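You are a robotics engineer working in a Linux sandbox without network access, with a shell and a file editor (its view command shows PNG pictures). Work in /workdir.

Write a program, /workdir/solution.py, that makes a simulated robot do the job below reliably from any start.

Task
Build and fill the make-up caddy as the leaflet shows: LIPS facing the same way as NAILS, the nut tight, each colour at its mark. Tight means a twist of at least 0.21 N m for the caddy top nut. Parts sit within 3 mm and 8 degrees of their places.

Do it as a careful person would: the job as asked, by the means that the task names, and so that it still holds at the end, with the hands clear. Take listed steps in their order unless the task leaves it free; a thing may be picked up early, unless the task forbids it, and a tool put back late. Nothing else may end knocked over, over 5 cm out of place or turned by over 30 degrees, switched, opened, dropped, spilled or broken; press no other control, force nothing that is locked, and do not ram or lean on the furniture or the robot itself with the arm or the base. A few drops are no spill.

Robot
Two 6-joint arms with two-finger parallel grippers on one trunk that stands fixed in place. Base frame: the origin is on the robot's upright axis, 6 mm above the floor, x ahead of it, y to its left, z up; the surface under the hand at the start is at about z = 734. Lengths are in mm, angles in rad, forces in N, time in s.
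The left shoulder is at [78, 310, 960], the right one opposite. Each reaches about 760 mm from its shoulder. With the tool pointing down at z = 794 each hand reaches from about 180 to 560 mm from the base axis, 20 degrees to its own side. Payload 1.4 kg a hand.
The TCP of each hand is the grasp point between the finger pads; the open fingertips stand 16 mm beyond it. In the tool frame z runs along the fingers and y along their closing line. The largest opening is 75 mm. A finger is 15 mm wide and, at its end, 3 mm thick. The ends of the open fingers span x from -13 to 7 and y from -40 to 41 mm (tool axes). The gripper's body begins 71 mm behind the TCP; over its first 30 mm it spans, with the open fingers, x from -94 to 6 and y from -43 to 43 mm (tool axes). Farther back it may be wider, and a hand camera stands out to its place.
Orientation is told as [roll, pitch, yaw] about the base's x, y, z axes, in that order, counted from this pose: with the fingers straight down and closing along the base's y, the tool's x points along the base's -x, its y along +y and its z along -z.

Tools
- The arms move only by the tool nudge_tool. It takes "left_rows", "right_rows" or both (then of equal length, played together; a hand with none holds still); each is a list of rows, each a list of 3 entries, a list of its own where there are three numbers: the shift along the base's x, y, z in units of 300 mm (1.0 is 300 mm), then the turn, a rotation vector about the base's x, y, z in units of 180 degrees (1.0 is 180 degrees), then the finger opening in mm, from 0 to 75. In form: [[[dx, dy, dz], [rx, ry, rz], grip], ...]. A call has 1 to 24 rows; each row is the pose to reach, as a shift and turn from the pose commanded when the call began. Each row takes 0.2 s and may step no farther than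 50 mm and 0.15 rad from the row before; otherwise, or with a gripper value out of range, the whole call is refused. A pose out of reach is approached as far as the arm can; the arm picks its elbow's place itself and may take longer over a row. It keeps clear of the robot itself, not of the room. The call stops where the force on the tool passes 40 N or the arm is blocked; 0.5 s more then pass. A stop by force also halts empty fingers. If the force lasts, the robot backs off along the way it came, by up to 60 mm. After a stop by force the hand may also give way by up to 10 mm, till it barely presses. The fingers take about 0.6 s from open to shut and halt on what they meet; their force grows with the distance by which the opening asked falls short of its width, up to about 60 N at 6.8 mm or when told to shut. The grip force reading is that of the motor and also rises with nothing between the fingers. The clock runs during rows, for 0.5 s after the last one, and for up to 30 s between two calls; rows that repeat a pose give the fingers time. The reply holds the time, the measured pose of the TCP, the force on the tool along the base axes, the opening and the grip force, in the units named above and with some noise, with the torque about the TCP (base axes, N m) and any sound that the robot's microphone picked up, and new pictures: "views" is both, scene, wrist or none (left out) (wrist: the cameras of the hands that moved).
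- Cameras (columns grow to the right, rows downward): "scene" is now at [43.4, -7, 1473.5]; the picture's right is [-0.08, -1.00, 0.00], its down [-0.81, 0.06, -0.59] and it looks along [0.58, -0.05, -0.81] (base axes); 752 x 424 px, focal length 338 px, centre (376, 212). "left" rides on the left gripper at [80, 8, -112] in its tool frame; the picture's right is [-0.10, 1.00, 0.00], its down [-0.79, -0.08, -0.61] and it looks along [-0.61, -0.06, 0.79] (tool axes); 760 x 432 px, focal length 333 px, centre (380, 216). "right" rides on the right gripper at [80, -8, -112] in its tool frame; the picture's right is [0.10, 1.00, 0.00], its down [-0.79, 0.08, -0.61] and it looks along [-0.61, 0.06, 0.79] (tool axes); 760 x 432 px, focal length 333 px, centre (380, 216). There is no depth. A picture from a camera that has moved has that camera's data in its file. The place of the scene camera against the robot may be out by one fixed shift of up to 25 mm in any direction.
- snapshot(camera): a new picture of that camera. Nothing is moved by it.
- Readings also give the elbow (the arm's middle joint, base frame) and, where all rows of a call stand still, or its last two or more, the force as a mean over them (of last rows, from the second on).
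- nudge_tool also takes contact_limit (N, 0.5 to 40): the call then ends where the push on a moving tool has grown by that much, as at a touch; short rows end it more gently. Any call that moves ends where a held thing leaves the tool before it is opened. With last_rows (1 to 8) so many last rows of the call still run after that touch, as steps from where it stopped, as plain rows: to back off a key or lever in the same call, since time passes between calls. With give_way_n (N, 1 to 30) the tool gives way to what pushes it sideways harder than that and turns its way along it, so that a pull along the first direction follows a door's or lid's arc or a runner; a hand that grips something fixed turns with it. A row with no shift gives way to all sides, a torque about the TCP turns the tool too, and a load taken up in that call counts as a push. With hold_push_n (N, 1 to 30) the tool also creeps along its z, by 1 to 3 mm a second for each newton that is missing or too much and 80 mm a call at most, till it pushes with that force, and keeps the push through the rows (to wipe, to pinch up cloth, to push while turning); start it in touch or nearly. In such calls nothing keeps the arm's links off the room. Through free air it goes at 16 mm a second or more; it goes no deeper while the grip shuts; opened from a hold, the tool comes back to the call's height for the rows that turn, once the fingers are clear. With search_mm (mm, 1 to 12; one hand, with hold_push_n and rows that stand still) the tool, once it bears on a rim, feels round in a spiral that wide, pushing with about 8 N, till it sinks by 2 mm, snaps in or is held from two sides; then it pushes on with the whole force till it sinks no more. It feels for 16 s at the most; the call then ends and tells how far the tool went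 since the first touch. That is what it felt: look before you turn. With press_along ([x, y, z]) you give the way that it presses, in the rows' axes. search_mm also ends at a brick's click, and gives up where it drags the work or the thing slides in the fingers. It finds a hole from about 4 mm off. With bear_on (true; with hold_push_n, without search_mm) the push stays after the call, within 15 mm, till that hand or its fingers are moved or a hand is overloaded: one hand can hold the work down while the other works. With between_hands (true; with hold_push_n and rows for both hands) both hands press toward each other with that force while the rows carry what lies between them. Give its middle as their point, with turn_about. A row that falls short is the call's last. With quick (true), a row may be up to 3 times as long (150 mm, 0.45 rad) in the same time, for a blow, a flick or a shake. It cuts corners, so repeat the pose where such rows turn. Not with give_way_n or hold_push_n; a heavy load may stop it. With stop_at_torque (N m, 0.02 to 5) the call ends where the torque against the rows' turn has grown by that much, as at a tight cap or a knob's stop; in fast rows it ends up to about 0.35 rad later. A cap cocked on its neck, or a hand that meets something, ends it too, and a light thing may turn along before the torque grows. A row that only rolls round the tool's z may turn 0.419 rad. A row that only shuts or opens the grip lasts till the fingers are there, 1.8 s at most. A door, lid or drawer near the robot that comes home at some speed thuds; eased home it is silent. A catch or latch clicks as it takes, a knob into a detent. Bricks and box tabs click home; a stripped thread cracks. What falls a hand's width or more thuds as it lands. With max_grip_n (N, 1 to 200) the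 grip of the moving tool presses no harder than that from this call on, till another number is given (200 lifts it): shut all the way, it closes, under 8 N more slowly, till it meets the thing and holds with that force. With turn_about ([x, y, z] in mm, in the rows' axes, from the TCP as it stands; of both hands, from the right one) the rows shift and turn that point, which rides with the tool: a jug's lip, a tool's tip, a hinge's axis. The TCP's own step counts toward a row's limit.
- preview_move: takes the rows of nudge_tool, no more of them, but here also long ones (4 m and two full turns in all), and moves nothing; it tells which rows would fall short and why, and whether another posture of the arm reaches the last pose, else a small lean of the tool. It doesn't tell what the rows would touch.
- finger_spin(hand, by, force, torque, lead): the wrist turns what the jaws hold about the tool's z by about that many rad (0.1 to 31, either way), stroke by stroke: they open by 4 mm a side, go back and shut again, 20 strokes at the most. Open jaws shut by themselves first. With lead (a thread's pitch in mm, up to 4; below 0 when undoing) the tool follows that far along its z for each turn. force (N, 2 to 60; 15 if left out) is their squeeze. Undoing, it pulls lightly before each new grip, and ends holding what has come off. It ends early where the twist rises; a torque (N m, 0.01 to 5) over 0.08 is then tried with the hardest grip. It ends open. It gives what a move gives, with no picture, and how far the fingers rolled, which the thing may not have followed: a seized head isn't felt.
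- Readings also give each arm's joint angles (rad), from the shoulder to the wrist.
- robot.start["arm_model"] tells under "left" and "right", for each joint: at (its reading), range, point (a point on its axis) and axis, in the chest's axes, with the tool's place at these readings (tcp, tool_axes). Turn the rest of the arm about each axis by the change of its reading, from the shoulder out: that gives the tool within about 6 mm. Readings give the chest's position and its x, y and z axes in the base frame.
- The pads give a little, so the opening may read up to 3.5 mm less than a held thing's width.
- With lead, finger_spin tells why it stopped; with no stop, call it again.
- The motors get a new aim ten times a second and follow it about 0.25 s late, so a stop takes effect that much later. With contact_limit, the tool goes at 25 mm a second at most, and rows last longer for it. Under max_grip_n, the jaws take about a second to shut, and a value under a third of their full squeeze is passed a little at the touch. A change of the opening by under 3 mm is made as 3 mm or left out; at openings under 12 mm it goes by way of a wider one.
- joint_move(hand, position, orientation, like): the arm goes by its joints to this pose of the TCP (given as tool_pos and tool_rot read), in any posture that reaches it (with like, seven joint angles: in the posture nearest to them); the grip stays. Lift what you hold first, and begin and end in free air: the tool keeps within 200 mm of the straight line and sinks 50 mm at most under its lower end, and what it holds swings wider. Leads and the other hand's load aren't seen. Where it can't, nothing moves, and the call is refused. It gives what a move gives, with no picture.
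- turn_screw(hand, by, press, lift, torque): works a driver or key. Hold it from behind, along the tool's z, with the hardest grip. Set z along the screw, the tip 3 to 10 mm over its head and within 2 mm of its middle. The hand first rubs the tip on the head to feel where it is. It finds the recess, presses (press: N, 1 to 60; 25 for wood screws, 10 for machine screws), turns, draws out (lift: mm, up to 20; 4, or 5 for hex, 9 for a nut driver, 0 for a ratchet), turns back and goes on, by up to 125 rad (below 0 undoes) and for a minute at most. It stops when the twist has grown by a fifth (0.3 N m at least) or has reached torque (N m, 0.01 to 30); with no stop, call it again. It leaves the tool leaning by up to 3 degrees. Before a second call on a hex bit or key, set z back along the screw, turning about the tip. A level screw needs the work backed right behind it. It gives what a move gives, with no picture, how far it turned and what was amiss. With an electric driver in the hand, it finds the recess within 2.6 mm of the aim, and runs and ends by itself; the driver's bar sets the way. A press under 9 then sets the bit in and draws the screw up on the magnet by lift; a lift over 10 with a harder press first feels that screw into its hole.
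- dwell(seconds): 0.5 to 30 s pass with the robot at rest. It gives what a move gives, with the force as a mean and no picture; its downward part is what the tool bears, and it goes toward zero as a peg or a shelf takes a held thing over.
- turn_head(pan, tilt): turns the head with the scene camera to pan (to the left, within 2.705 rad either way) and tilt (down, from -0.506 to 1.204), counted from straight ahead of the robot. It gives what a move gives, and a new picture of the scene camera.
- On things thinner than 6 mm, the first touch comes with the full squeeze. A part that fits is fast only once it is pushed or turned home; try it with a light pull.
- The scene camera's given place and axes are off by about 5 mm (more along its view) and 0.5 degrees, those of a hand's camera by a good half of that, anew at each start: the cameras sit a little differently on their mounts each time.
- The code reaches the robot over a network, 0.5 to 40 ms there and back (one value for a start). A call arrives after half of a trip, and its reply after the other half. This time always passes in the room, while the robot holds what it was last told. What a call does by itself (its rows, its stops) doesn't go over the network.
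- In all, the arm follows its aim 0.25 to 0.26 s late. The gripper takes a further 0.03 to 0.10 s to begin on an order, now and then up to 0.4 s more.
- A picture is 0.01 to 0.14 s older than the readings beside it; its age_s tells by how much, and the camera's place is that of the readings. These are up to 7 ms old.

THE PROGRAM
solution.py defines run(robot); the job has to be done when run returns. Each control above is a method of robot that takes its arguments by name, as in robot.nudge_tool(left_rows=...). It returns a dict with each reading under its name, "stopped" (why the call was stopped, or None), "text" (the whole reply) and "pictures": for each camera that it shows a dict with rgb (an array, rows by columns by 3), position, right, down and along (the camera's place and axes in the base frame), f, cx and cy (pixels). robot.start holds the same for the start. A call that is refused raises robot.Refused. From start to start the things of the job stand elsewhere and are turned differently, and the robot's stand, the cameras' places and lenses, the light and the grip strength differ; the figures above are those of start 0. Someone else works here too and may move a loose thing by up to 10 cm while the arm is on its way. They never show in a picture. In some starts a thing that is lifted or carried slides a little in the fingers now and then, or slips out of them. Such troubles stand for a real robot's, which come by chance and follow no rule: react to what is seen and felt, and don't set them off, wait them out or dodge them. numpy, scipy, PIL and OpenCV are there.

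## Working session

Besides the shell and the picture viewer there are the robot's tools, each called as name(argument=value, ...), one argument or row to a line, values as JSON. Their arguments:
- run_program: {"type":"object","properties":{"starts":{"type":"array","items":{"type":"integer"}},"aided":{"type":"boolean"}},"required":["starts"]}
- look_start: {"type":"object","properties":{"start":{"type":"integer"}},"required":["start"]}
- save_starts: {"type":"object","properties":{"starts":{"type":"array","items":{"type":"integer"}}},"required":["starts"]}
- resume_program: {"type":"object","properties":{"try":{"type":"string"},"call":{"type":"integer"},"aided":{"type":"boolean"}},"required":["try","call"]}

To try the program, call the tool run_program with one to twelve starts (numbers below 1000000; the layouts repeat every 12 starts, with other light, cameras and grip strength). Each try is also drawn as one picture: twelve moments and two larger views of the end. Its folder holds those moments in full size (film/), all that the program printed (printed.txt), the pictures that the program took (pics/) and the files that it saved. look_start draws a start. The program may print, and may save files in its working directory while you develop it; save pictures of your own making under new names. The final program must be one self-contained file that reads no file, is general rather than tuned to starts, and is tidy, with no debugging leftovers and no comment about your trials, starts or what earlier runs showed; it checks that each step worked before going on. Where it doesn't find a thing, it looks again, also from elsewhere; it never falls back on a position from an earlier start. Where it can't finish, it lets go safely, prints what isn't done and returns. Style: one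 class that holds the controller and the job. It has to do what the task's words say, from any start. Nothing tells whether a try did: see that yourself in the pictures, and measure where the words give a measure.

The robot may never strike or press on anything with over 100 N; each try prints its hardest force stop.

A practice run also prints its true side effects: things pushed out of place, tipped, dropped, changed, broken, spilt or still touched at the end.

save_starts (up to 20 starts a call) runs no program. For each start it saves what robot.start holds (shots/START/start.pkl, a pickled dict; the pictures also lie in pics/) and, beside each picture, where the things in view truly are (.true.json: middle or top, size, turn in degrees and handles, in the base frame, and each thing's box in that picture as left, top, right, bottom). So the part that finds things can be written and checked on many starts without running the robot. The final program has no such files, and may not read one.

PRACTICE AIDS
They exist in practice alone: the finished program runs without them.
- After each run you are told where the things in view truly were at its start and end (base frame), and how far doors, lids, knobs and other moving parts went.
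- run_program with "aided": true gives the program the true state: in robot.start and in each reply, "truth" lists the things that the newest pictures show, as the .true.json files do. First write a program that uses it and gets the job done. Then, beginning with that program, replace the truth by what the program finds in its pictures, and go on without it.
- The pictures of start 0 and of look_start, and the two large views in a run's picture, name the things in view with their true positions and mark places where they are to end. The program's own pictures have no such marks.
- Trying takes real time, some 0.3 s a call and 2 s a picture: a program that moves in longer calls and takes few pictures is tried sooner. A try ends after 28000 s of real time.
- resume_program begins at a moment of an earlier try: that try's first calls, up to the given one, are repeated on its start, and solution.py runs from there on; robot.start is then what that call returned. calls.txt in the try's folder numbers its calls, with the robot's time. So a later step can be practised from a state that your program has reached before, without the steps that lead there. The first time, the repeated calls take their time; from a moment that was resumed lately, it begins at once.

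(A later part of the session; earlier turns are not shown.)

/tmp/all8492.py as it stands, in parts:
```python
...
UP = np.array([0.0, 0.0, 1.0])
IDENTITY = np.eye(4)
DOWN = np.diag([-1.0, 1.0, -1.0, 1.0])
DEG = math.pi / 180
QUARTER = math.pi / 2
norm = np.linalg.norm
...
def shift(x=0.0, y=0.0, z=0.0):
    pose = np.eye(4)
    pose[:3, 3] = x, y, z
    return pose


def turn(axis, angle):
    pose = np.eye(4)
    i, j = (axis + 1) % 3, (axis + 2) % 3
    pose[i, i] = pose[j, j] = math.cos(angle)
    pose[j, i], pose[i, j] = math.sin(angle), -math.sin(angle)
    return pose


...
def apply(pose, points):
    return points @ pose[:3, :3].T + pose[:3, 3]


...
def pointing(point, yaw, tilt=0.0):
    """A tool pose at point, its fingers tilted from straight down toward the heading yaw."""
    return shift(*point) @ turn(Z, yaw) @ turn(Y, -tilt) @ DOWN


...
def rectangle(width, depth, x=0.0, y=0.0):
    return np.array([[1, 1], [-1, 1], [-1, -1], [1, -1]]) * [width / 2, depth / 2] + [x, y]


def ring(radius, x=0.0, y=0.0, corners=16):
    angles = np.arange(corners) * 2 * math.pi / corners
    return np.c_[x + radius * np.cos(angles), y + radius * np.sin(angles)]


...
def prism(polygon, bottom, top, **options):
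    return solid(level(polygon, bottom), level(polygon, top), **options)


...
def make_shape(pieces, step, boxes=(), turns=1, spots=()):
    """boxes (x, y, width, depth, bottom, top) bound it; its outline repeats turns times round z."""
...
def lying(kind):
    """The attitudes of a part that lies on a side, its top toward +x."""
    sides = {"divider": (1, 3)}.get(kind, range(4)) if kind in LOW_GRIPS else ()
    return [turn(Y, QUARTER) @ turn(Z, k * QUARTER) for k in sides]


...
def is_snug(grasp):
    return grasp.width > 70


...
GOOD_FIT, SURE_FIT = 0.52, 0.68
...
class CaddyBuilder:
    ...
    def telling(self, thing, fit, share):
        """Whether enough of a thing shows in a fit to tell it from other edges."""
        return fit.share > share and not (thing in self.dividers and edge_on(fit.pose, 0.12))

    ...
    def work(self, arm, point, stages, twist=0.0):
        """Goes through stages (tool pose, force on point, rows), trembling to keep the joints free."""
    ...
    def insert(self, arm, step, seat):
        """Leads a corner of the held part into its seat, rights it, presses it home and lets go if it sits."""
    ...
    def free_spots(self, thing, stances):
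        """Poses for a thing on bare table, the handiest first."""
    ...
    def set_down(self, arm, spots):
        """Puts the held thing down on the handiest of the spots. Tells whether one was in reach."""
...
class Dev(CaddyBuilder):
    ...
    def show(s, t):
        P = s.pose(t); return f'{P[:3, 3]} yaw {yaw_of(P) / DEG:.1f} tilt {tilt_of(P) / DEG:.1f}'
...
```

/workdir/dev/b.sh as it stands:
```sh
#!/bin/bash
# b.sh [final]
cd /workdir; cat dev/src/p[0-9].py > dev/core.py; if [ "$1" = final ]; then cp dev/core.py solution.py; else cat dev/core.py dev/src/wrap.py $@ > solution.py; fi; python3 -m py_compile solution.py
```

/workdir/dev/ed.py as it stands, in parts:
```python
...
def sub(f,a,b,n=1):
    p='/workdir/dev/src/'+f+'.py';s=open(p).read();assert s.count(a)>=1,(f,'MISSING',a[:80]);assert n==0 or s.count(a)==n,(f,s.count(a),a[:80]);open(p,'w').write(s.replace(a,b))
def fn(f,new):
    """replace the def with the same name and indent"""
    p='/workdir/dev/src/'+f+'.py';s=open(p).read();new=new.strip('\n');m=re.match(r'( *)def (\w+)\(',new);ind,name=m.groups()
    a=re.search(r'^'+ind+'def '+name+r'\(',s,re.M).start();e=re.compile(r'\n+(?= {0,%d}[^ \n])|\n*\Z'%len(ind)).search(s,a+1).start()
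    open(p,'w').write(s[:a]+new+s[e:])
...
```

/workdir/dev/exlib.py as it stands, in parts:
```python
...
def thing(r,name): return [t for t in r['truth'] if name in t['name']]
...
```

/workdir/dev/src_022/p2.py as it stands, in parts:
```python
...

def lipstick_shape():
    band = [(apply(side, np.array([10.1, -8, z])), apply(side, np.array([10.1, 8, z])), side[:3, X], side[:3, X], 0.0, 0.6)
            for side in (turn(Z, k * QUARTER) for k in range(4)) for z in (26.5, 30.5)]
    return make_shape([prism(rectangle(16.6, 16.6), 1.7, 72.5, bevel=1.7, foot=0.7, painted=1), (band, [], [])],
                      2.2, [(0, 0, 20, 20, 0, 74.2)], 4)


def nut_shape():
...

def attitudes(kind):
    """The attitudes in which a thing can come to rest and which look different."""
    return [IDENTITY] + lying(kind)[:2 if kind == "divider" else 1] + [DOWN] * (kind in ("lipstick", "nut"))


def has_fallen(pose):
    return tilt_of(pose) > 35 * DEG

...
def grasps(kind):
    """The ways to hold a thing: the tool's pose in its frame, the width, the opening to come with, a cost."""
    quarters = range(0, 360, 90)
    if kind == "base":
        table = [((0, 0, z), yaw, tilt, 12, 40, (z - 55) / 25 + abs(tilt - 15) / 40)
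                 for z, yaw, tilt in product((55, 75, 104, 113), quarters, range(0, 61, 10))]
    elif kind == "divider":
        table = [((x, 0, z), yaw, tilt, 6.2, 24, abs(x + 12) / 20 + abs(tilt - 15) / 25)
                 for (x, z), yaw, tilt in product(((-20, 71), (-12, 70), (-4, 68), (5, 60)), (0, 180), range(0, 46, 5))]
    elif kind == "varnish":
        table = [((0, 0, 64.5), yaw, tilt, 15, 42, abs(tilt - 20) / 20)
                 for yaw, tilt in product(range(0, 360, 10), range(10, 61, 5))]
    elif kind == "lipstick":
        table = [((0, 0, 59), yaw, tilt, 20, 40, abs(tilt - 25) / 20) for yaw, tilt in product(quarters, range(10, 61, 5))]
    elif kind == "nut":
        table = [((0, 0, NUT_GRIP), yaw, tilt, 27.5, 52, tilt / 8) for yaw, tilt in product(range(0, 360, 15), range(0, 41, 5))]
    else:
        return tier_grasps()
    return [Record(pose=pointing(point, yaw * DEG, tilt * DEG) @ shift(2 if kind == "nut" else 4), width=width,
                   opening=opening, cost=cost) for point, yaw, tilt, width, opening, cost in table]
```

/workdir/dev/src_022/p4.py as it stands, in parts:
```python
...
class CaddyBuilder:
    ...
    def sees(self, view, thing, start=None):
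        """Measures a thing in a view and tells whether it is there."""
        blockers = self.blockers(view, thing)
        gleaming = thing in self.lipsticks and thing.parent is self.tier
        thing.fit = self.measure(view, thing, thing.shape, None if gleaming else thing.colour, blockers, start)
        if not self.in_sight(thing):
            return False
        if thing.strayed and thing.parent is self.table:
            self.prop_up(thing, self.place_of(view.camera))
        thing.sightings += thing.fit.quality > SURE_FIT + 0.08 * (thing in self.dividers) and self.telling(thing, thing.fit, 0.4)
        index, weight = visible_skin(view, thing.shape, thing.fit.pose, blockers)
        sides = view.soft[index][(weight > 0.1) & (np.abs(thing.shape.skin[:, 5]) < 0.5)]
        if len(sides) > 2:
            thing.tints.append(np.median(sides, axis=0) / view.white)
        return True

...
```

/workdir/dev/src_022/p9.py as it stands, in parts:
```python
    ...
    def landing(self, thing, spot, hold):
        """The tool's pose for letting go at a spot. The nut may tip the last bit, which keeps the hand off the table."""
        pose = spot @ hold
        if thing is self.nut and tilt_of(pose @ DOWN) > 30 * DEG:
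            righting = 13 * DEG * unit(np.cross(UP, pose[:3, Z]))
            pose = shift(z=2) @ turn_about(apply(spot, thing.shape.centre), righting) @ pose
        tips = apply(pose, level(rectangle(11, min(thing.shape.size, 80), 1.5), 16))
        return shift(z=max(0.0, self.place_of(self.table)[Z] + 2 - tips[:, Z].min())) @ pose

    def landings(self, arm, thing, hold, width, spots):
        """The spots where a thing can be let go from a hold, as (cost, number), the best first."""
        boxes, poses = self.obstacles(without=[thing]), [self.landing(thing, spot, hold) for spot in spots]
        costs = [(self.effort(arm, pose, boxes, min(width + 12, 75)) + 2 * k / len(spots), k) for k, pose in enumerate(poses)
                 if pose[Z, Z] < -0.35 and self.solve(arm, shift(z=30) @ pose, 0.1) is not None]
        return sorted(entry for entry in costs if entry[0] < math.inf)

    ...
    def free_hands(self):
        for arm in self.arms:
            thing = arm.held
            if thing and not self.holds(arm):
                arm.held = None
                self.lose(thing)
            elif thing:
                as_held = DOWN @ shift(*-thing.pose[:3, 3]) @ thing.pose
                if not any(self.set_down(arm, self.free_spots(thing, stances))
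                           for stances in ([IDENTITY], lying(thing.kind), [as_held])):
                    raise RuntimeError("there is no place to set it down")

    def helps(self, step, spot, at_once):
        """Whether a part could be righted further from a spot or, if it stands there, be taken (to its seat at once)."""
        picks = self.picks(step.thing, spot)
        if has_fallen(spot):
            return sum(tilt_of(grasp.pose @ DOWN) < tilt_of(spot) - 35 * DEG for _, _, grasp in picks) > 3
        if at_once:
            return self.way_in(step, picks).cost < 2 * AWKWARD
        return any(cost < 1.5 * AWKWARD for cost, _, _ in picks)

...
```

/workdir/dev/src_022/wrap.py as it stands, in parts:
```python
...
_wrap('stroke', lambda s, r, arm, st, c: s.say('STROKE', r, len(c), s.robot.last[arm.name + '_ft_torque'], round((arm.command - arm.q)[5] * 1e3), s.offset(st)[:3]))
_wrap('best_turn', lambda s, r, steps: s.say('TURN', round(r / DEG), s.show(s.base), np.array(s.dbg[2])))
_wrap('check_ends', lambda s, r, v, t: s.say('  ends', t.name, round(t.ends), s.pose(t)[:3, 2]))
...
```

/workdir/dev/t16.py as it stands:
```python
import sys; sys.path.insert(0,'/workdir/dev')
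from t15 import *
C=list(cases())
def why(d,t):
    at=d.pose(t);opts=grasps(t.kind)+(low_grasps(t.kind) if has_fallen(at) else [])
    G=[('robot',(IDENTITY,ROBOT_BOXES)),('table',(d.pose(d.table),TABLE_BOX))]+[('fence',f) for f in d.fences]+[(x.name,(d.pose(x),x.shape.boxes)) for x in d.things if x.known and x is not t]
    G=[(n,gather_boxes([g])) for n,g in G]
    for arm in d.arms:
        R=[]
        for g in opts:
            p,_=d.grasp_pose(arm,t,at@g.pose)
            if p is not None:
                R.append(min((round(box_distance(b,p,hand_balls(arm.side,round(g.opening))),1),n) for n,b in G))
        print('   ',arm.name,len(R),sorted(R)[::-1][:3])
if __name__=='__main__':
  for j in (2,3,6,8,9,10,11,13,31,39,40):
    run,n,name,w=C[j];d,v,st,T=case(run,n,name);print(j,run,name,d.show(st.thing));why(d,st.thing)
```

```bash
cd /workdir; cat dev/src/p5.py dev/src/p6.py
```

```text
    # ------------------------------------------------------------ finding

    def survey_table(self):
        """Raises the hands out of the scene camera's view, and finds the base and the trays with it."""
        large = [self.base] + self.trays
        for thing in large:
            thing.area = np.array([500.0, 0, 740]), 700
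        for arm in self.arms:
            self.play(arm, self.ramp(arm, arm.command, np.r_[-arm.side * arm.rest, RAISED], 45))
        for pan, tilt in ((0, 1.0), (-0.3, 0.95), (0.3, 0.95), (0, 0.8), (0, 1.15)):
            picture = self.robot.turn_head(pan=pan, tilt=tilt)["pictures"]["scene"]
            self.put(self.scene, None, camera_pose(picture), spread([12, 12, 14, 0.01, 0.01, 0.01]))
            view = self.picture()
            for thing in sorted(large, key=lambda thing: not thing.found):
                if not (thing.found and self.sees(view, thing)):
                    self.hunt(view, thing, 0.74)
            self.trays.sort(key=lambda tray: -self.place_of(tray)[Y])
            if all(thing.found for thing in large):
                return
        raise RuntimeError("the base or a tray was not found")

    @staticmethod
    def is_certain(thing):
        """Whether a thing was seen well twice, and which of its ends is which."""
        return thing.found and thing.sightings >= 2 and thing.ends > 12

    def search(self, arm, things):
        """Looks round the things' area, and then farther afield, till each is certain."""
        views = [(0, 0, 220, 0), (0, 0, 200, 45), (0, 0, 200, -45), (-70, 0, 170, 25), (-70, 0, 170, -25),
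                 (70, 0, 170, 25), (70, 0, 170, -25), (0, 0, 170, 80), (0, 0, 170, -80), (0, 110, 220, 10),
                 (0, -110, 220, -10), (-140, 0, 220, 0), (0, 0, 260, 30), (0, 0, 260, -30)]
        self.engage(arm)
        if not arm.held:
            self.grip(arm, 75)
        for count, (x, y, distance, yaw) in enumerate(views):
            wanted = [thing for thing in things if not self.is_certain(thing)]
            if not wanted:
                break
            for thing in wanted:
                thing.area = thing.area[0], min(thing.area[1] + 25 * (count > 2), 330)
            middle = self.place_of(things[0]) if len(things) == 1 and things[0].found else wanted[0].area[0]
            point = np.r_[middle[:2] + [x, y], self.place_of(self.table)[Z] + 40]
            if self.point_at(arm, point, distance, yaw * DEG):
                self.look(arm)
        return all(thing.found for thing in things)

    def calibrate_arm(self, arm):
        """Learns an arm's errors from looking at the base from several sides."""
        middle = self.place_of(self.base) + BASE_TOP * UP
        self.engage(arm)
        self.point_at(arm, middle, 260)
        self.calibrate_camera(arm)
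        good = 0
        for distance, yaw in ((260, 0), (210, 50), (210, -50), (300, 25), (300, -25), (350, 0)):
            if good < 3 and self.point_at(arm, middle, distance, yaw * DEG):
                good += self.sees(self.picture(arm), self.base)
        if not good:
            raise RuntimeError(f"the {arm.name} hand's camera does not find the base")

    def name_lipsticks(self):
        """Gives each lipstick the colour that suits it best beside the others."""
        tints = np.float32([[np.median(thing.tints or [np.ones(3)], axis=0) for thing in self.lipsticks]])
        seen, typical = cv2.cvtColor(tints, cv2.COLOR_RGB2HSV)[0][:, None], np.array(list(LIPSTICK_TINTS.values()))
        cost = (np.abs(wrap(seen[..., 0] - typical[:, 0], 360)) / 8 + np.abs(seen[..., 1] - typical[:, 1]) / 0.12
                + np.abs(np.log(seen[..., 2] / typical[:, 2])) / 0.35)
        for thing, column in zip(self.lipsticks, linear_sum_assignment(cost)[1]):
            thing.colour = list(LIPSTICK_TINTS)[column]
            thing.name = f"{thing.colour} lipstick"

    def survey(self):
        self.survey_table()
        loads = [self.dividers + [self.tier, self.nut], self.lipsticks + self.varnishes]
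        for arm, tray in zip(self.arms, self.trays):
            self.fences.append(fences(self.pose(tray), arm.side))
            arm.rest = arm.side * max(arm.side * arm.rest, arm.side * self.heading(arm, self.place_of(tray)))
        for arm, tray, things in list(zip(self.arms, self.trays, loads))[::-1]:
            self.calibrate_arm(arm)
            for thing in things:
                thing.area = self.place_of(tray), 200 if thing is self.tier else 160
            if not self.search(arm, things):
                raise RuntimeError("not found: " + ", ".join(thing.name for thing in things if not thing.found))
            self.put(tray, self.table, self.on_table(self.pose(tray)), spread(np.zeros(6)))
        self.name_lipsticks()

    # ------------------------------------------------------------ planning

    def effort(self, arm, pose, boxes, opening):
        """What speaks against a tool pose: joints near their ends, and little room round the hand."""
        q = None if pose is None else self.solve(arm, pose)
        if q is None or norm(pose[:2, 3] - self.other(arm).shoulder.pose[:2, 3]) < 285:
            return math.inf
        room = box_distance(boxes, pose, hand_balls(arm.side, round(opening)), 14)
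        strain = np.maximum(0, 1 - np.minimum(q - JOINT_RANGE[0], JOINT_RANGE[1] - q) / 0.4)
        return 3 * strain @ strain + ((14 - room) / 6) ** 2 if room > 1.5 else math.inf

    def grasp_pose(self, arm, thing, exact, margin=0.1):
        """The tool's pose nearest to the exact one of a grasp, and the lean between them."""
        pose = self.leaned(arm, exact, margin=margin, most=9 if thing.kind in ("divider", "tier") else 0)
        return pose, 0.0 if pose is None else norm(to_twist(inverse(exact) @ pose)[3:])

    def picks(self, thing, at=None, gone=()):
        """The ways to pick a thing up where it is (or at a pose), as (cost, arm, grasp), the best first."""
        boxes, at, ways = self.obstacles(without=[thing, *gone]), self.pose(thing) if at is None else at, []
        own = gather_boxes([(IDENTITY, thing.shape.boxes)])
        options = grasps(thing.kind) + (low_grasps(thing.kind) if has_fallen(at) and thing.kind in LOW_GRIPS else [])
        near = [arm for arm in self.arms if norm(at[:2, 3] - arm.shoulder.pose[:2, 3]) < 730]
        for arm, grasp in product(near, options):
            pose, lean = self.grasp_pose(arm, thing, at @ grasp.pose)
            cost = grasp.cost + lean / (2 * DEG) + self.effort(arm, pose, boxes, grasp.opening)
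            shut = hand_balls(arm.side, round(grasp.width + 2))
            if (cost < math.inf and box_distance(own, grasp.pose, shut[shut[:, 3] > 0]) > 5
                    and box_distance(boxes, pose, shut) > 0.5):
                cost += sum(used is arm and np.trace(inverse(hold) @ grasp.pose) > 3.8 for used, hold in thing.misses)
                ways.append((cost, arm, grasp))
        return sorted(ways, key=lambda way: way[0])

    def plan(self, picks, goals, boxes, entering=None):
        """The cheapest pick that can also be set down at one of the goals, or led into it as a kind of part."""
        best = Record(cost=math.inf)
        for cost, arm, grasp in picks:
            if cost >= best.cost:
                break
            for number, goal in enumerate(goals):
                total = cost + self.effort(arm, goal @ grasp.pose, boxes, grasp.width + 8)
                if total < best.cost and entering:
                    total += self.corners(arm, entering, goal, grasp.pose, grasp.width, boxes)[0][0]
                if total < best.cost and self.solve(arm, shift(z=35) @ goal @ grasp.pose, 0.1) is not None:
                    best = Record(cost=total, arm=arm, grasp=grasp, goal=number)
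        return best

    def corners(self, arm, kind, goal, hold, width, boxes):
        """The corners of a seat that a part can be led into, as (cost, signs), the handiest first."""
        depth, ways = ENTRIES[kind][0], [(20.0, (0, 0))]
        for signs in product((1, -1), repeat=2) if any(ENTRIES[kind][1]) else [(0, 0)]:
            cost = sum(self.effort(arm, goal @ entry_pose(kind, signs, height, back, 1) @ hold, boxes, width)
                       for height, back in ((depth - 6, 0), (depth + 32, 1)))
            ways.append((cost / 4 + 6 * (kind == "divider" and signs[X] < 0), signs))
        ways = sorted(way for way in ways if way[0] < math.inf)
        return ways[:-1] or ways

    def list_steps(self):
        """The leaflet's steps. Seats are the equally good poses of a part on its holder."""
        def step(thing, holder, seat):
            seats = [seat @ turn(Z, 2 * math.pi * k / thing.shape.turns) for k in range(thing.shape.turns)]
            return Record(thing=thing, holder=holder, seats=[seat] if thing is self.tier else seats, done=False)

        named = {thing.name: thing for thing in self.things}
        self.dividers.sort(key=lambda thing: self.place_of(thing)[X])
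        return ([step(thing, self.base, turn(Z, k * QUARTER) @ shift(50, 0, SLOT_FLOOR))
                 for k, thing in zip((0, 2, 1, 3), self.dividers)]
                + [step(named[colour + " varnish"], self.base, shift(*at, VARNISH_FLOOR))
                   for colour, at in VARNISH_POCKETS.items()]
                + [step(self.tier, self.base, shift(z=TIER_SEAT)), step(self.nut, self.base, shift(z=NUT_SEAT))]
                + [step(named[colour + " lipstick"], self.tier, shift(*at, LIPSTICK_FLOOR))
                   for colour, at in LIPSTICK_POCKETS.items()])

    def work_route(self):
        """The base's route to a place near both shoulders with room to turn, or None if it is well placed."""
        boxes = self.obstacles(without=self.riders(self.base))
        disc = np.c_[level(ring(141, corners=48), 12), np.zeros(48)]
        left, right = (arm.shoulder.pose[:2, 3] for arm in self.arms)

        def cost(place, margin=11.0):
            room = box_distance(boxes, self.pose(self.table) @ shift(*place), disc)
            return (max(norm(place - left) + 40, norm(place - right)) + 1.2 * max(0, 345 - place[X])
                    + 2 * max(0, 300 - place[X]) + 100 * max(0.0, margin - room))

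        here = self.place_of(self.base)[:2]
        for place in sorted(np.array(list(product(range(270, 500, 10), range(-300, 301, 10)))), key=cost):
            if cost(here, 2.0) < cost(place) + 35:
                break
            route = self.drag_route(place)
            if route is not None:
                return route
        return None

    def best_turn(self, steps):
        """The turn of the base that suits these steps best, the first above all."""
        now, riders, options = self.pose(self.base), self.riders(self.base), []
        parts = [step.thing for step in steps]
        picks = [self.picks(thing, gone=parts[:k]) for k, thing in enumerate(parts)]
        for angle in np.arange(-180, 180, 15) * DEG:
            pose = now @ turn(Z, angle)
            groups = [(pose @ self.relative(self.base, thing), thing.shape.boxes) for thing in riders]
            moved, costs = list(riders), []
            for step, ways in zip(steps, picks):
                holder = pose @ shift(z=TIER_SEAT if step.holder is self.tier else 0)
                moved.append(step.thing)
                boxes = self.obstacles(without=moved, extra=groups)
                way = self.plan(ways, [holder @ seat for seat in step.seats], boxes, step.thing.kind)
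                costs.append(min(way.cost - ways[0][0], 9) if ways else 0)
                groups.append((holder @ step.seats[0], step.thing.shape.boxes))
            options.append((sum(costs) + costs[0] + 100 * (costs[0] > AWKWARD) + 1.5 * abs(angle), angle, costs, [w[0][0] if w else 99 for w in picks]))
        self.dbg = min(options, key=lambda option: option[0])
        return min(options, key=lambda option: option[0])[1]

    # ------------------------------------------------------------ fine moves

    def commands_for(self, arm, poses):
        commands = [None if pose is None else self.solve(arm, pose, -0.04) for pose in poses]
        if any(q is None for q in commands):
            raise RuntimeError("a place is out of reach")
        return [np.clip(q, *JOINT_RANGE) for q in commands]

    def push(self, arm, point, force, twist=0.0):
        """What must be added to the command for the tool to bear on a point with a force and a twist about z."""
        wrench = adjoint(arm.shoulder.pose).T @ np.r_[force, np.cross(point, force) + 1000 * twist * UP]
        return wrench @ arm_jacobian(arm.side, self.true_joints(arm)) / 1000 / JOINT_STIFFNESS

    def glide(self, arm, poses, step=6.0):
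        """Moves slowly through poses, leading each joint by its friction."""
        path = [arm.q + arm.droop]
        for q in self.commands_for(arm, poses):
            path += self.ramp(arm, path[-1], q, step)
        lead = JOINT_FRICTION * np.tanh((path[-1] - path[0]) / 0.005)
        commands = self.ramp(arm, arm.command, path[1] + lead, 20) + [q + lead for q in path[2:] + path[-1:] * 2]
        return self.play(arm, commands + path[-1:])

    def shake(self, arm, command, strength=2.2, rows=16):
        """Comes to rest on a command with a fading shake, which frees the joints of their friction."""
        swings = [strength * (1 - i / rows) * (-1) ** (i // 2) for i in range(rows + 1)]
        commands = [command + swing * TREMBLE for swing in swings]
        return self.play(arm, self.ramp(arm, arm.command, commands[0], 25) + commands[1:])

    def settle(self, arm, pose, tolerance, tries=2):
        """Brings the tool to a nearby pose as exactly as the readings tell."""
        for _ in range(tries):
            miss = to_twist(inverse(pose) @ self.pose(arm.tool))
            if norm(miss * [1, 1, 0.6, 60, 60, 60]) < tolerance:
                return
            self.shake(arm, *self.commands_for(arm, [pose]))
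            arm.droop = np.clip(0.3 * arm.droop + 0.7 * (arm.command - arm.q), -0.05, 0.05)

    def work(self, arm, point, stages, twist=0.0):
        """Goes through stages (tool pose, force on point, rows), trembling to keep the joints free."""
        path = [arm.command]
        for pose, force, rows in stages:
            goal = self.commands_for(arm, [pose])[0] + self.push(arm, point, force, twist)
            goal = np.clip(goal, JOINT_RANGE[0] + 0.012, JOINT_RANGE[1] - 0.012)
            path += list(np.linspace(path[-1], goal, 1 + max(rows, len(self.ramp(arm, path[-1], goal, 20))))[1:])
        return self.play(arm, [q + (-1) ** (i // 2) * TREMBLE for i, q in enumerate(path[1:-1])] + path[-1:])

    def column(self, arm, pose, heights):
        """Poses straight over a pose, leaned where the reach requires it."""
        return [self.leaned(arm, shift(z=height) @ pose, margin=0.03) for height in heights]

    def rise(self, arm, height):
        return self.glide(arm, self.column(arm, self.pose(arm.tool), np.linspace(0, height, 6)[1:]), 9)

    def relax(self, arm):
        """Commands the arm to where it is, so that it bears on nothing."""
        self.play(arm, self.ramp(arm, arm.command, arm.q, 8))

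    # ------------------------------------------------------------ taking and letting go

    def top_of(self, thing):
        return apply(self.pose(thing), thing.shape.coarse.points)[:, Z].max()

    def headroom(self, arm, pose, thing):
        """How far the tool must rise from a pose for the fingers to be over a thing."""
        return self.top_of(thing) + 14 - apply(pose, hand_balls(arm.side, 40)[:48, :3])[:, Z].min()

    def nearest_arm(self, point):
        return min(self.arms, key=lambda arm: norm(point - arm.shoulder.pose[:3, 3]))

    def has_moved(self, thing, before, limit):
        points = thing.shape.coarse.points if thing is not self.nut else thing.shape.centre[None]
        return not thing.found or norm(apply(self.pose(thing), points) - apply(before, points), axis=1).max() > limit

    def take(self, arm, thing, grasp):
        """Goes over a thing, looks again, lowers the hand and grips. Tells whether it is held."""
        thing.misses.append((arm, grasp.pose))
        self.engage(arm)
        self.grip(arm, grasp.opening)
        before, (pose, _) = self.pose(thing), self.grasp_pose(arm, thing, self.pose(thing) @ grasp.pose, 0.08)
        height = self.headroom(arm, pose, thing)
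        if not self.travel(arm, *self.column(arm, pose, [height + 10])):
            return False
        for heights, tolerance, tries in (([height], 2.0, 2), (np.linspace(height, 12 * is_snug(grasp), 6)[1:], 2.5, 4)):
            self.look(arm)
            pose, _ = self.grasp_pose(arm, thing, self.pose(thing) @ grasp.pose, 0.0)
            if pose is None or self.has_moved(thing, before, 10):
                return False
            poses = self.column(arm, pose, heights)
            self.glide(arm, poses)
            self.settle(arm, poses[-1], tolerance, tries)
        self.look(arm)
        if self.has_moved(thing, before, 12):
            self.rise(arm, height)
            return False
        if is_snug(grasp):
            self.straddle(arm, self.pose(thing) @ grasp.pose)
        self.clasp(arm, thing, grasp)
        if not self.holds(arm):
            self.release(arm, self.table, before, grasp.opening, 5)
            return False
        thing.misses.pop()
        return True

    def straddle(self, arm, pose):
        """Lowers the fingers round a flat thing that all but fills them: first one, which nudges its edge."""
        tip, outward = apply(pose, np.array([0, 37.5, 15])), pose[:3, Y]
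        rolled = turn_about(tip, 0.14 * np.cross(UP, outward)) @ pose
        self.work(arm, tip, [(shift(*3 * outward + 8 * UP) @ rolled, 0 * UP, 8), (shift(*3 * outward) @ rolled, -1.2 * UP, 10),
                             (shift(*-2.5 * outward) @ rolled, -0.6 * UP - 0.5 * outward, 12)])
        self.work(arm, pose[:3, 3], [(shift(*-2.5 * outward) @ pose, -1.5 * UP - 0.5 * outward, 14)])

    def clasp(self, arm, thing, grasp):
        """Shuts the fingers on a thing, which centres it between them."""
        arm.held, arm.grasp = thing, grasp
        self.rehang(thing, arm.tool)
        self.grip(arm, 0)
        thing.pose = shift(y=-(thing.pose @ grasp.pose)[Y, 3]) @ thing.pose
        self.loosen(thing, spread([0.7, 0.5, 0.7, 0.02, 0.015, 0.02], grasp.pose))

    @staticmethod
    def holds(arm):
        return abs(arm.gap - arm.grasp.width + 1) < 3.2

    def release(self, arm, holder, pose, opening, doubt):
        """Lets go of the held thing, which is then near pose on holder, and lifts the hand clear."""
        thing = arm.held
        self.relax(arm)
        self.unclasp(arm, holder, pose, opening, doubt)
        if is_snug(arm.grasp):
            self.glide(arm, [self.pose(arm.tool) @ shift(z=-16)], 3)
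        arm.droop = np.zeros(6)
        self.rise(arm, self.headroom(arm, self.pose(arm.tool), thing))

    def unclasp(self, arm, holder, pose, opening, doubt):
        thing, arm.held = arm.held, None
        self.grip(arm, opening)
        rise, lean = (0.5, 0.003) if holder is self.table else (2.0, 0.02)
        self.put(thing, holder, pose, spread([doubt, doubt, rise, lean, lean, 0.02 + 2 * doubt / thing.shape.size]))
        thing.area = pose[:3, 3], 170

    # ------------------------------------------------------------ the base

    def drag_route(self, place):
        """Places along which the base can slide to place past the trays, or None."""
        pose = self.pose(self.base)
        boxes = self.obstacles(without=self.riders(self.base))
        rim = shape_balls(self.base.shape)[self.base.shape.coarse.points[:, Z] < 3] + [0, 0, 10, 0]
        start, routes = pose[:2, 3], []
        for via in [start + (place - start) / 2] + [start + r * way for r in (50, 100, 150) for way in ring(1, corners=24)]:
            route = np.vstack([np.linspace(a, b, 2 + int(norm(b - a) / 22))[1:] for a, b in ((start, via), (via, place))])
            room = np.array([box_distance(boxes, shift(*point - start) @ pose, rim, 28) for point in route])
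            if min(room) > min(5.0, box_distance(boxes, pose, rim) - 1):
                routes.append((norm(via - start) + norm(place - via) + 0.3 * np.sum((28 - room) ** 2), route))
        return min(routes, key=lambda route: route[0])[1] if routes else None

    def slide_base(self, poses):
        """Slides the base by its post through poses, bearing part of its weight. Tells whether it got hold of it."""
        riders = self.riders(self.base)
        way = self.plan(self.picks(self.base), poses[-1:], self.obstacles(without=riders))
        if way.cost == math.inf or not self.take(way.arm, self.base, way.grasp):
            return False
        arm, pull = way.arm, np.zeros(3)
        hold = inverse(poses[0]) @ self.pose(arm.tool)
        for goal in poses[1:] + poses[-1:] * 2:
            aim = self.leaned(arm, goal @ hold, margin=0.0, most=3)
            if aim is None or not self.work(arm, goal[:3, 3], [(aim, np.r_[pull[:2], 2.1 + 0.4 * len(riders)], 5)], pull[2]):
                break
            now = self.pose(arm.tool) @ inverse(hold)
            pull += np.r_[0.2 * (goal[:2, 3] - now[:2, 3]), 5 * wrap(yaw_of(goal) - yaw_of(now))]
            pull = np.clip(pull, [-10, -10, -1], [10, 10, 1])
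        post = self.pose(arm.tool) @ inverse(hold) @ shift(z=hold[Z, 3])
        self.release(arm, self.table, self.on_table(post), 45, 5)
        self.point_at(arm, self.place_of(self.base), 190)
        self.look(arm)
        return True

    def turn_base(self, angle):
        parts = np.linspace(0, angle, 2 + int(abs(angle) / 0.25))
        return self.tier.parent is not self.base and self.slide_base([self.pose(self.base) @ turn(Z, a) for a in parts])

    def bring_base(self):
        """Slides the base within reach of both hands and turns it to suit the work. Tells whether it moved."""
        before = self.pose(self.base)
        for _ in range(8 if self.tier.parent is not self.base else 0):
            self.locate(self.base)
            pose = self.pose(self.base)
            route = self.work_route()
            if route is not None:
                self.slide_base([pose] + [shift(*point - pose[:2, 3]) @ pose for point in route])
                continue
            angle = self.best_turn([step for step in self.steps if not step.done])
            if abs(angle) < 5 * DEG:
                break
            self.turn_base(angle / math.ceil(abs(angle) / (100 * DEG)))
        return self.has_moved(self.base, before, 10)

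    def locate(self, thing):
        """Makes sure that a thing's place is known, if need be by a search with either hand."""
        if not (thing.found if thing is self.base else self.is_certain(thing)):
            arm = self.nearest_arm(thing.area[0])
            if not self.search(arm, [thing]) and not self.search(self.other(arm), [thing]):
                raise RuntimeError(f"the {thing.name} was not found again")
```

```bash
cd /workdir; cat dev/src/p7.py dev/src/p8.py
```

```text
    # ------------------------------------------------------------ putting parts in

    def offset(self, step):
        """The twist from the nearest of a step's seats to its part."""
        pose = self.relative(step.holder, step.thing)
        return min((to_twist(inverse(seat) @ pose) for seat in step.seats), key=lambda twist: norm(twist[3:]))

    def is_near(self, step, aside, above):
        offset = self.offset(step)
        return norm(offset[:2]) < aside and -4 < offset[Z] < above and norm(offset[3:5]) < 7 * DEG

    def entry(self, step, seat, *where):
        """The tool's pose that has the held part in an entry pose."""
        return self.pose(step.holder) @ seat @ entry_pose(step.thing.kind, *where) @ inverse(step.thing.pose)

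    def watch(self, arm, both=False):
        """Looks at the held part and at the base."""
        if not self.holds(arm):
            raise RuntimeError("it slipped out of the fingers")
        self.loosen(arm.held, spread([0.2, 0.1, 0.2, 0.004, 0.008, 0.004], arm.grasp.pose))
        self.loosen(self.base, spread([0.3, 0.3, 0, 0, 0, 0.003]))
        for each in [arm, self.other(arm)][:1 + both]:
            self.look(each)

    def lift(self, arm):
        self.rise(arm, 30)
        self.watch(arm)

    def approach(self, arm, pose):
        """Stops high over a tool pose for a look. A divider is turned so that the other hand sees its face."""
        eye, boxes, flat = inverse(self.pose(self.other(arm).camera)), self.obstacles(arm), arm.held in self.dividers
        height = max(map(self.top_of, self.riders(self.base))) + 12 - (pose @ arm.held.pose)[Z, 3]
        for yaw in (0, 30, -30, 50, -50, 75, -75) if height > 15 else ():
            high = self.leaned(arm, shift(z=height) @ turn_about(pose[:3, 3], yaw * DEG * UP) @ pose)
            if (high is not None and not (flat and edge_on(eye @ high @ arm.held.pose, 0.45))
                    and box_distance(boxes, high, self.load_balls(arm)) > 5):
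                self.travel(arm, high)
                self.watch(arm, both=flat)
                return

    def hover(self, arm, step, seat, signs, tolerance):
        """Brings the held part just over the mouth of its seat. Tells whether it got there."""
        self.locate(self.base)
        self.engage(arm)
        depth, before = ENTRIES[step.thing.kind][0], self.pose(self.base)
        self.approach(arm, self.entry(step, seat, signs, depth + 32))
        if self.has_moved(self.base, before, 12):
            return False
        arrived = self.travel(arm, self.leaned(arm, self.entry(step, seat, signs, depth + 32, 0, 1), margin=0.03))
        self.watch(arm, both=True)
        if not arrived or self.has_moved(self.base, before, 12):
            return False
        self.glide(arm, [self.entry(step, seat, signs, depth + 6, 1, 1)])
        for _ in range(3):
            self.settle(arm, self.entry(step, seat, signs, depth + 5, 1, 1), tolerance)
            self.watch(arm)
            aim = self.entry(step, seat, signs, depth + 5, 1, 1) @ step.thing.pose
            if norm(self.place_of(step.thing)[:2] - aim[:2, 3]) < tolerance:
                break
        return self.base.found

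    def press_home(self, arm, step, seat, force):
        """Presses the held part down into its seat, rocking it all round."""
        pose, point = self.entry(step, seat, (0, 0), 0), self.place_of(step.thing)
        stages = [(pose, np.r_[way, -force], 4) for way in ring(1.5, corners=4)]
        self.work(arm, point, stages + [(pose, -force * UP, 4), (pose, -2 * UP, 4)])

    def insert(self, arm, step, seat):
        """Leads a corner of the held part into its seat, rights it, presses it home and lets go if it sits."""
        depth, corner, _, _, nudge = ENTRIES[step.thing.kind]
        for attempt in range(6):
            corners = self.corners(arm, step.thing.kind, self.pose(step.holder) @ seat, inverse(step.thing.pose),
                                   arm.gap, self.obstacles())
            signs = np.array(corners[attempt % len(corners)][1])
            if not self.hover(arm, step, seat, signs, 1.5):
                continue
            axes = self.pose(step.holder) @ seat
            aside = axes[:3, :2] @ (signs * nudge)
            stages = [((depth - 3, 1, 1), -1.2 * UP, 10), ((depth - 4, 0, 1), aside - 1.5 * UP, 14),
                      ((depth - 6, 0, 0), aside - 2 * UP, 14), ((0, 0, 0), -3 * UP, 10)]
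            self.work(arm, apply(axes, np.r_[signs * corner, depth]),
                      [(self.entry(step, seat, signs, *place), force, rows) for place, force, rows in stages])
            for force, aside, above in ((6, 2.5, 2.2), (14, 3.5, 5.5)):
                if self.is_near(step, 5, depth - 3):
                    self.press_home(arm, step, seat, force)
                self.watch(arm)
                if self.is_near(step, aside, above):
                    self.release(arm, step.holder, self.pose(step.holder) @ seat, arm.grasp.width + 10, 0.4)
                    return True
                if not self.is_near(step, 4, depth - 3):
                    break
            self.relax(arm)
            self.rise(arm, depth + 15 - self.offset(step)[Z])
        return False

    # ------------------------------------------------------------ the nut

    def orbit(self, arm, pose):
        """Commands that carry a tool pose clockwise round the post, as far as the wrist allows."""
        post = self.pose(self.base)
        middle = self.heading(arm, post[:3, 3]) - yaw_of(pose @ DOWN)
        commands = [self.solve(arm, post @ turn(Z, middle + angle) @ inverse(post) @ pose, 0.1)
                    for angle in np.linspace(1.7, -1.7, 25)]
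        runs = [list(run) for lacking, run in groupby(commands, lambda q: q is None) if not lacking]
        if max(map(len, runs), default=0) < 5:
            raise RuntimeError("the post is out of reach")
        return np.array(max(runs, key=len))

    def start_nut(self, arm, step):
        """Sets the held nut on the stud. Tells whether it sank onto the thread."""
        for _ in range(6):
            first = self.tool_at(arm, self.orbit(arm, self.entry(step, step.seats[0], (0, 0), 15))[0])
            seat = shift(z=NUT_SEAT) @ turn(Z, yaw_of(inverse(self.pose(self.base)) @ first @ self.nut.pose))
            if not self.hover(arm, step, seat, (0, 0), 1.2):
                continue
            for sway in ([(0, 0)] * 3, ring(1, corners=6)):
                pose = self.entry(step, seat, (0, 0), 8)
                self.work(arm, self.place_of(self.nut), [(pose, np.r_[way, -1.5], 4) for way in [*sway, (0, 0)]])
                self.watch(arm)
                if self.is_near(step, 2.5, 10):
                    return True
            self.rise(arm, 15)
        return False

    def resists(self, arm):
        """Twists the nut with about 0.55 N m, leaning on it so that the base holds. Tells whether it stood."""
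        pose, place = self.tool_at(arm, arm.q + arm.droop), self.place_of(self.nut)
        goal, = self.commands_for(arm, [turn_about(place, -0.085 * UP) @ pose])
        self.play(arm, list(np.linspace(arm.command, goal + self.push(arm, place, -5 * UP), 6)[[1, 2, 3, 4, 5, 5]]))
        return self.holds(arm) and abs(arm.command[5] - arm.q[5]) > 0.056

    def stroke(self, arm, step, commands):
        """Turns the held nut along commands. Tells whether it came tight."""
        commands = commands + self.push(arm, self.place_of(self.nut), -2 * UP)
        while len(commands) > 1 and self.holds(arm):
            rows = self.ramp(arm, arm.command, commands[1], 44) + list(commands[2:])
            ran = self.play(arm, rows[:24], stop_at_torque=0.33)
            if self.holds(arm) and (not ran or self.offset(step)[Z] < 1.5) and self.resists(arm):
                return True
            commands = commands[len(commands) if ran else 1 + norm(commands - arm.q, axis=1).argmin():]
        return False

    def tighten(self, arm, step):
        """Turns the held nut down, stroke by stroke, and lets go. Tells whether it came tight."""
        upright = grasps("nut")[0]
        commands = self.orbit(arm, self.entry(step, step.seats[0], (0, 0), self.offset(step)[Z]))
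        for strokes_left in range(40, -1, -1):
            tight = self.stroke(arm, step, commands)
            on_post = self.pose(self.base) @ shift(z=NUT_SEAT + np.clip(self.offset(step)[Z], 0, 8))
            if tight or not strokes_left:
                self.release(arm, self.base, on_post, 46, 0.3)
                self.loosen(self.base, spread([3, 3, 0, 0, 0, 0.15]))
                return tight
            self.unclasp(arm, self.base, on_post, 46, 0.3)
            commands = self.orbit(arm, on_post @ upright.pose)
            back = commands[:1 + norm(commands - arm.q, axis=1).argmin():2][::-1]
            self.play(arm, self.ramp(arm, arm.command, back[0], 40) + list(back[1:]), quick=True)
            self.shake(arm, back[-1], 2.0, 8)
            self.look(arm)
            if not self.base.found:
                self.rise(arm, 40)
                return False
            commands = self.orbit(arm, self.pose(self.base) @ shift(z=self.nut.pose[Z, 3]) @ upright.pose)
            spin = turn(Z, yaw_of(self.relative(self.nut, arm.tool) @ DOWN))
            self.clasp(arm, self.nut, Record(pose=spin @ upright.pose, width=upright.width))
            if not self.holds(arm):
                raise RuntimeError("it came off the post")
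```

```bash
cd /workdir; cat dev/ed.py; cat dev/lint.py; python3 dev/lint.py; cat dev/t17.py; cat dev/u.sh dev/w.sh
```

```text
import re
def sub(f,a,b,n=1):
    p='/workdir/dev/src/'+f+'.py';s=open(p).read();assert s.count(a)>=1,(f,'MISSING',a[:80]);assert n==0 or s.count(a)==n,(f,s.count(a),a[:80]);open(p,'w').write(s.replace(a,b))
def fn(f,new):
    """replace the def with the same name and indent"""
    p='/workdir/dev/src/'+f+'.py';s=open(p).read();new=new.strip('\n');m=re.match(r'( *)def (\w+)\(',new);ind,name=m.groups()
    a=re.search(r'^'+ind+'def '+name+r'\(',s,re.M).start();e=re.compile(r'\n+(?= {0,%d}[^ \n])|\n*\Z'%len(ind)).search(s,a+1).start()
    open(p,'w').write(s[:a]+new+s[e:])
def rm(f,name,ind='    '):
    p='/workdir/dev/src/'+f+'.py';s=open(p).read()
    a=re.search(r'^'+ind+'def '+name+r'\(',s,re.M).start();e=re.compile(r'\n+(?= {0,%d}[^ \n])|\n*\Z'%len(ind)).search(s,a+1).end()
    open(p,'w').write(s[:a]+s[e:])
import ast,builtins,sys,re
src=open('/workdir/dev/core.py').read();t=ast.parse(src)
defs={n.name for n in ast.walk(t) if isinstance(n,(ast.FunctionDef,ast.ClassDef))}
stored={n.id for n in ast.walk(t) if isinstance(n,ast.Name) and isinstance(n.ctx,ast.Store)}|{a.arg for a in ast.walk(t) if isinstance(a,ast.arg)}|{(a.asname or a.name) for n in ast.walk(t) if isinstance(n,(ast.Import,ast.ImportFrom)) for a in n.names}
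used={n.id for n in ast.walk(t) if isinstance(n,ast.Name) and isinstance(n.ctx,ast.Load)};attrs={n.attr for n in ast.walk(t) if isinstance(n,ast.Attribute)}
print('undefined',used-defs-stored-set(dir(builtins)));print('unused',(defs|stored)-used-attrs)
sa={n.attr for n in ast.walk(t) if isinstance(n,ast.Attribute) and isinstance(n.value,ast.Name) and n.value.id=='self' and isinstance(n.ctx,ast.Store)}
print('self?',{n.attr for n in ast.walk(t) if isinstance(n,ast.Attribute) and isinstance(n.value,ast.Name) and n.value.id=='self'}-sa-defs)
print('long',[i+1 for i,l in enumerate(src.split('\n')) if len(l)>120])
undefined {'trouble'}
unused {'_', '__init__'}
self? set()
long [369, 489, 491, 1022, 1558, 1644, 1669, 1710, 1711, 1727, 1955, 1966, 2011]
"""smoke test with ideal motion and blind eyes"""
import sys; sys.path.insert(0,'/workdir/dev')
from t16 import *
from rp import _cur
def mock(d):
    def play(arm,commands,**o):
        for a,b in zip([arm.command]+list(commands),commands):
            t=to_twist(inverse(arm_chain(arm.side,a)[0])@arm_chain(arm.side,b)[0]);k=3 if o.get('quick') else 1
            assert norm(t[:3])<50*k and norm(t[3:])<.15*k,t
        arm.command=arm.q=commands[-1];arm.gap=arm.grasp.width-1 if arm.held else arm.opening;return True
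    d.play=play;d.robot.last=[x for x in load(d.runname)[1] if x[1]=='turn_head'][0][3]
    def look(arm):
        for t in d.things:
            t.found=t.known=True;t.sightings=3;t.ends=99;t.fit=Record(quality=.9,pose=shift(0,100,100))
    d.look=look
if __name__=='__main__':
    C=list(cases())
    for j in map(int,sys.argv[1:]):
        run,n,name,w=C[j];d,v,st,T=case(run,n,name);mock(d);L=[];d.say=lambda *a:a[0].isupper() and a[0] not in('WORK','WATCH') and L.append(a[0])
        try: d.complete(st)
        except RuntimeError as e: L.append(e)
        print(j,name,st.done,*L[:30])
#!/bin/bash
# u.sh run pattern : unique lines
/workdir/dev/o.sh $1 "$2" | awk '!s[$0]++' | cut -c1-${W:-140}
#!/bin/bash
# w.sh run from to [pattern]
awk -v a=$2 -v b=$3 '{n=($1=="!!")?$2:substr($1,2); if (n+0>=a && n+0<=b) print}' /workdir/runs/$1/out.txt | grep -E "${4:-^!!|\] [A-Zh]}" | sed -E 's/ t[0-9]+\]/]/; s/ +/ /g; s/\[ /[/g; s/ \]/]/g' | cut -c1-${W:-150}
```

```bash
cd /workdir; cat > /tmp/e.py <<'EOF'
import sys; sys.path.insert(0,'/workdir/dev')
from ed import *
fn('p2','''
def attitudes(kind):
    """The attitudes in which a thing can come to rest and which look different."""
    if kind == "divider":
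        return [IDENTITY, *lying(kind), turn(Y, -QUARTER)]
    return [IDENTITY, *lying(kind)[:1]] + [DOWN] * (kind in ("lipstick", "nut"))
''')
fn('p2','''
def lipstick_shape():
    band = [(*apply(side, np.array([[10.1, -8, z], [10.1, 8, z]])), side[:3, X], side[:3, X], 0.0, 0.6)
            for side in (turn(Z, k * QUARTER) for k in range(4)) for z in (26.5, 30.5)]
    return make_shape([prism(rectangle(16.6, 16.6), 1.7, 72.5, bevel=1.7, foot=0.7, painted=1), (band, [], [])],
                      2.2, [(0, 0, 20, 20, 0, 74.2)], 4)
''')
sub('p2','''abs(tilt - 25) / 20) for yaw, tilt in''','''abs(tilt - 25) / 20)
                 for yaw, tilt in''')
sub('p2','''52, tilt / 8) for yaw, tilt in''','''52, tilt / 8)
                 for yaw, tilt in''')
sub('p4','''        thing.sightings += thing.fit.quality > SURE_FIT + 0.08 * (thing in self.dividers) and self.telling(thing, thing.fit, 0.4)
''','''        if thing.fit.quality > SURE_FIT + 0.08 * (thing in self.dividers) and self.telling(thing, thing.fit, 0.4):
            thing.sightings += 1
''')
sub('p5','''angle, costs, [w[0][0] if w else 99 for w in picks]))
        self.dbg = min(options, key=lambda option: option[0])
        return min(options, key=lambda option: option[0])[1]''','''angle))
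        return min(options)[1]''')
sub('wrap',", s.show(s.base), np.array(s.dbg[2])))",", s.show(s.base)))")
sub('p6','''        for heights, tolerance, tries in (([height], 2.0, 2), (np.linspace(height, 12 * is_snug(grasp), 6)[1:], 2.5, 4)):
''','''        descent = np.linspace(height, 12 * is_snug(grasp), 6)[1:]
        for heights, tolerance, tries in (([height], 2.0, 2), (descent, 2.5, 4)):
''')
sub('p6','''        self.work(arm, tip, [(shift(*3 * outward + 8 * UP) @ rolled, 0 * UP, 8), (shift(*3 * outward) @ rolled, -1.2 * UP, 10),
''','''        self.work(arm, tip, [(shift(*3 * outward + 8 * UP) @ rolled, 0 * UP, 8),
                             (shift(*3 * outward) @ rolled, -1.2 * UP, 10),
''')
sub('p6','''        for via in [start + (place - start) / 2] + [start + r * way for r in (50, 100, 150) for way in ring(1, corners=24)]:
            route = np.vstack([np.linspace(a, b, 2 + int(norm(b - a) / 22))[1:] for a, b in ((start, via), (via, place))])
''','''        for via in np.vstack([(start + place) / 2] + [ring(radius, *start, corners=24) for radius in (50, 100, 150)]):
            legs = (start, via), (via, place)
            route = np.vstack([np.linspace(a, b, 2 + int(norm(b - a) / 22))[1:] for a, b in legs])
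''')
sub('p6','''            if aim is None or not self.work(arm, goal[:3, 3], [(aim, np.r_[pull[:2], 2.1 + 0.4 * len(riders)], 5)], pull[2]):
''','''            force = np.r_[pull[:2], 2.1 + 0.4 * len(riders)]
            if aim is None or not self.work(arm, goal[:3, 3], [(aim, force, 5)], twist=pull[2]):
''')
sub('p9','''        """The tool's pose for letting go at a spot. The nut may tip the last bit, which keeps the hand off the table."""''',
'''        """The tool's pose for letting go at a spot. The nut may tip the last bit, to keep the hand off the table."""''')
sub('p9','''2 * k / len(spots), k) for k, pose in enumerate(poses)
                 if pose''','''2 * k / len(spots), k)
                 for k, pose in enumerate(poses)
                 if pose''')
sub('p9','''        """Whether a part could be righted further from a spot or, if it stands there, be taken (to its seat at once)."""''',
'''        """Whether a part at a spot could be righted further or, if it stands, be taken (to its seat at once)."""''')
sub('p9','''                as_held = DOWN @ shift(*-thing.pose[:3, 3]) @ thing.pose
                if not any(self.set_down(arm, self.free_spots(thing, stances))
                           for stances in ([IDENTITY], lying(thing.kind), [as_held])):''',
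'''                attitude = shift(*-thing.pose[:3, 3]) @ thing.pose
                as_held = [pointing((0, 0, 0), 0, tilt * DEG) @ attitude for tilt in (0, 30, 55)]
                if not any(self.set_down(arm, self.free_spots(thing, stances))
                           for stances in ([IDENTITY], lying(thing.kind), as_held)):''')
EOF
python3 /tmp/e.py; dev/b.sh; python3 dev/lint.py; time python3 dev/t17.py 6 7 15
```

```text
undefined {'trouble'}
unused {'_', '__init__'}
self? set()
long []
6 blue varnish False RESTAGE RESTAGED DISLODGE DRAG LOST RESTAGE RESTAGED DISLODGE DRAG LOST RESTAGE RESTAGED DISLODGE DRAG LOST RESTAGE RESTAGED DISLODGE DRAG LOST RESTAGE RESTAGED DISLODGE DRAG LOST RESTAGE RESTAGED DISLODGE DRAG LOST
7 beige lipstick False SETDOWN SETDOWN RESTAGE TAKE TOOK SETDOWN RESTAGED TAKE TOOK HOVER HOVER HOVER HOVER HOVER HOVER INSERTED SETDOWN TAKE TOOK HOVER HOVER HOVER HOVER HOVER HOVER INSERTED SETDOWN TAKE TOOK HOVER
15 divider False SETDOWN SETDOWN RESTAGE TAKE TOOK SETDOWN RESTAGED TAKE TOOK HOVER HOVER HOVER HOVER HOVER HOVER INSERTED SETDOWN TAKE TOOK HOVER HOVER HOVER HOVER HOVER HOVER INSERTED SETDOWN TAKE TOOK HOVER
real	0m42.659s
user	0m42.465s
sys	0m0.192s
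```

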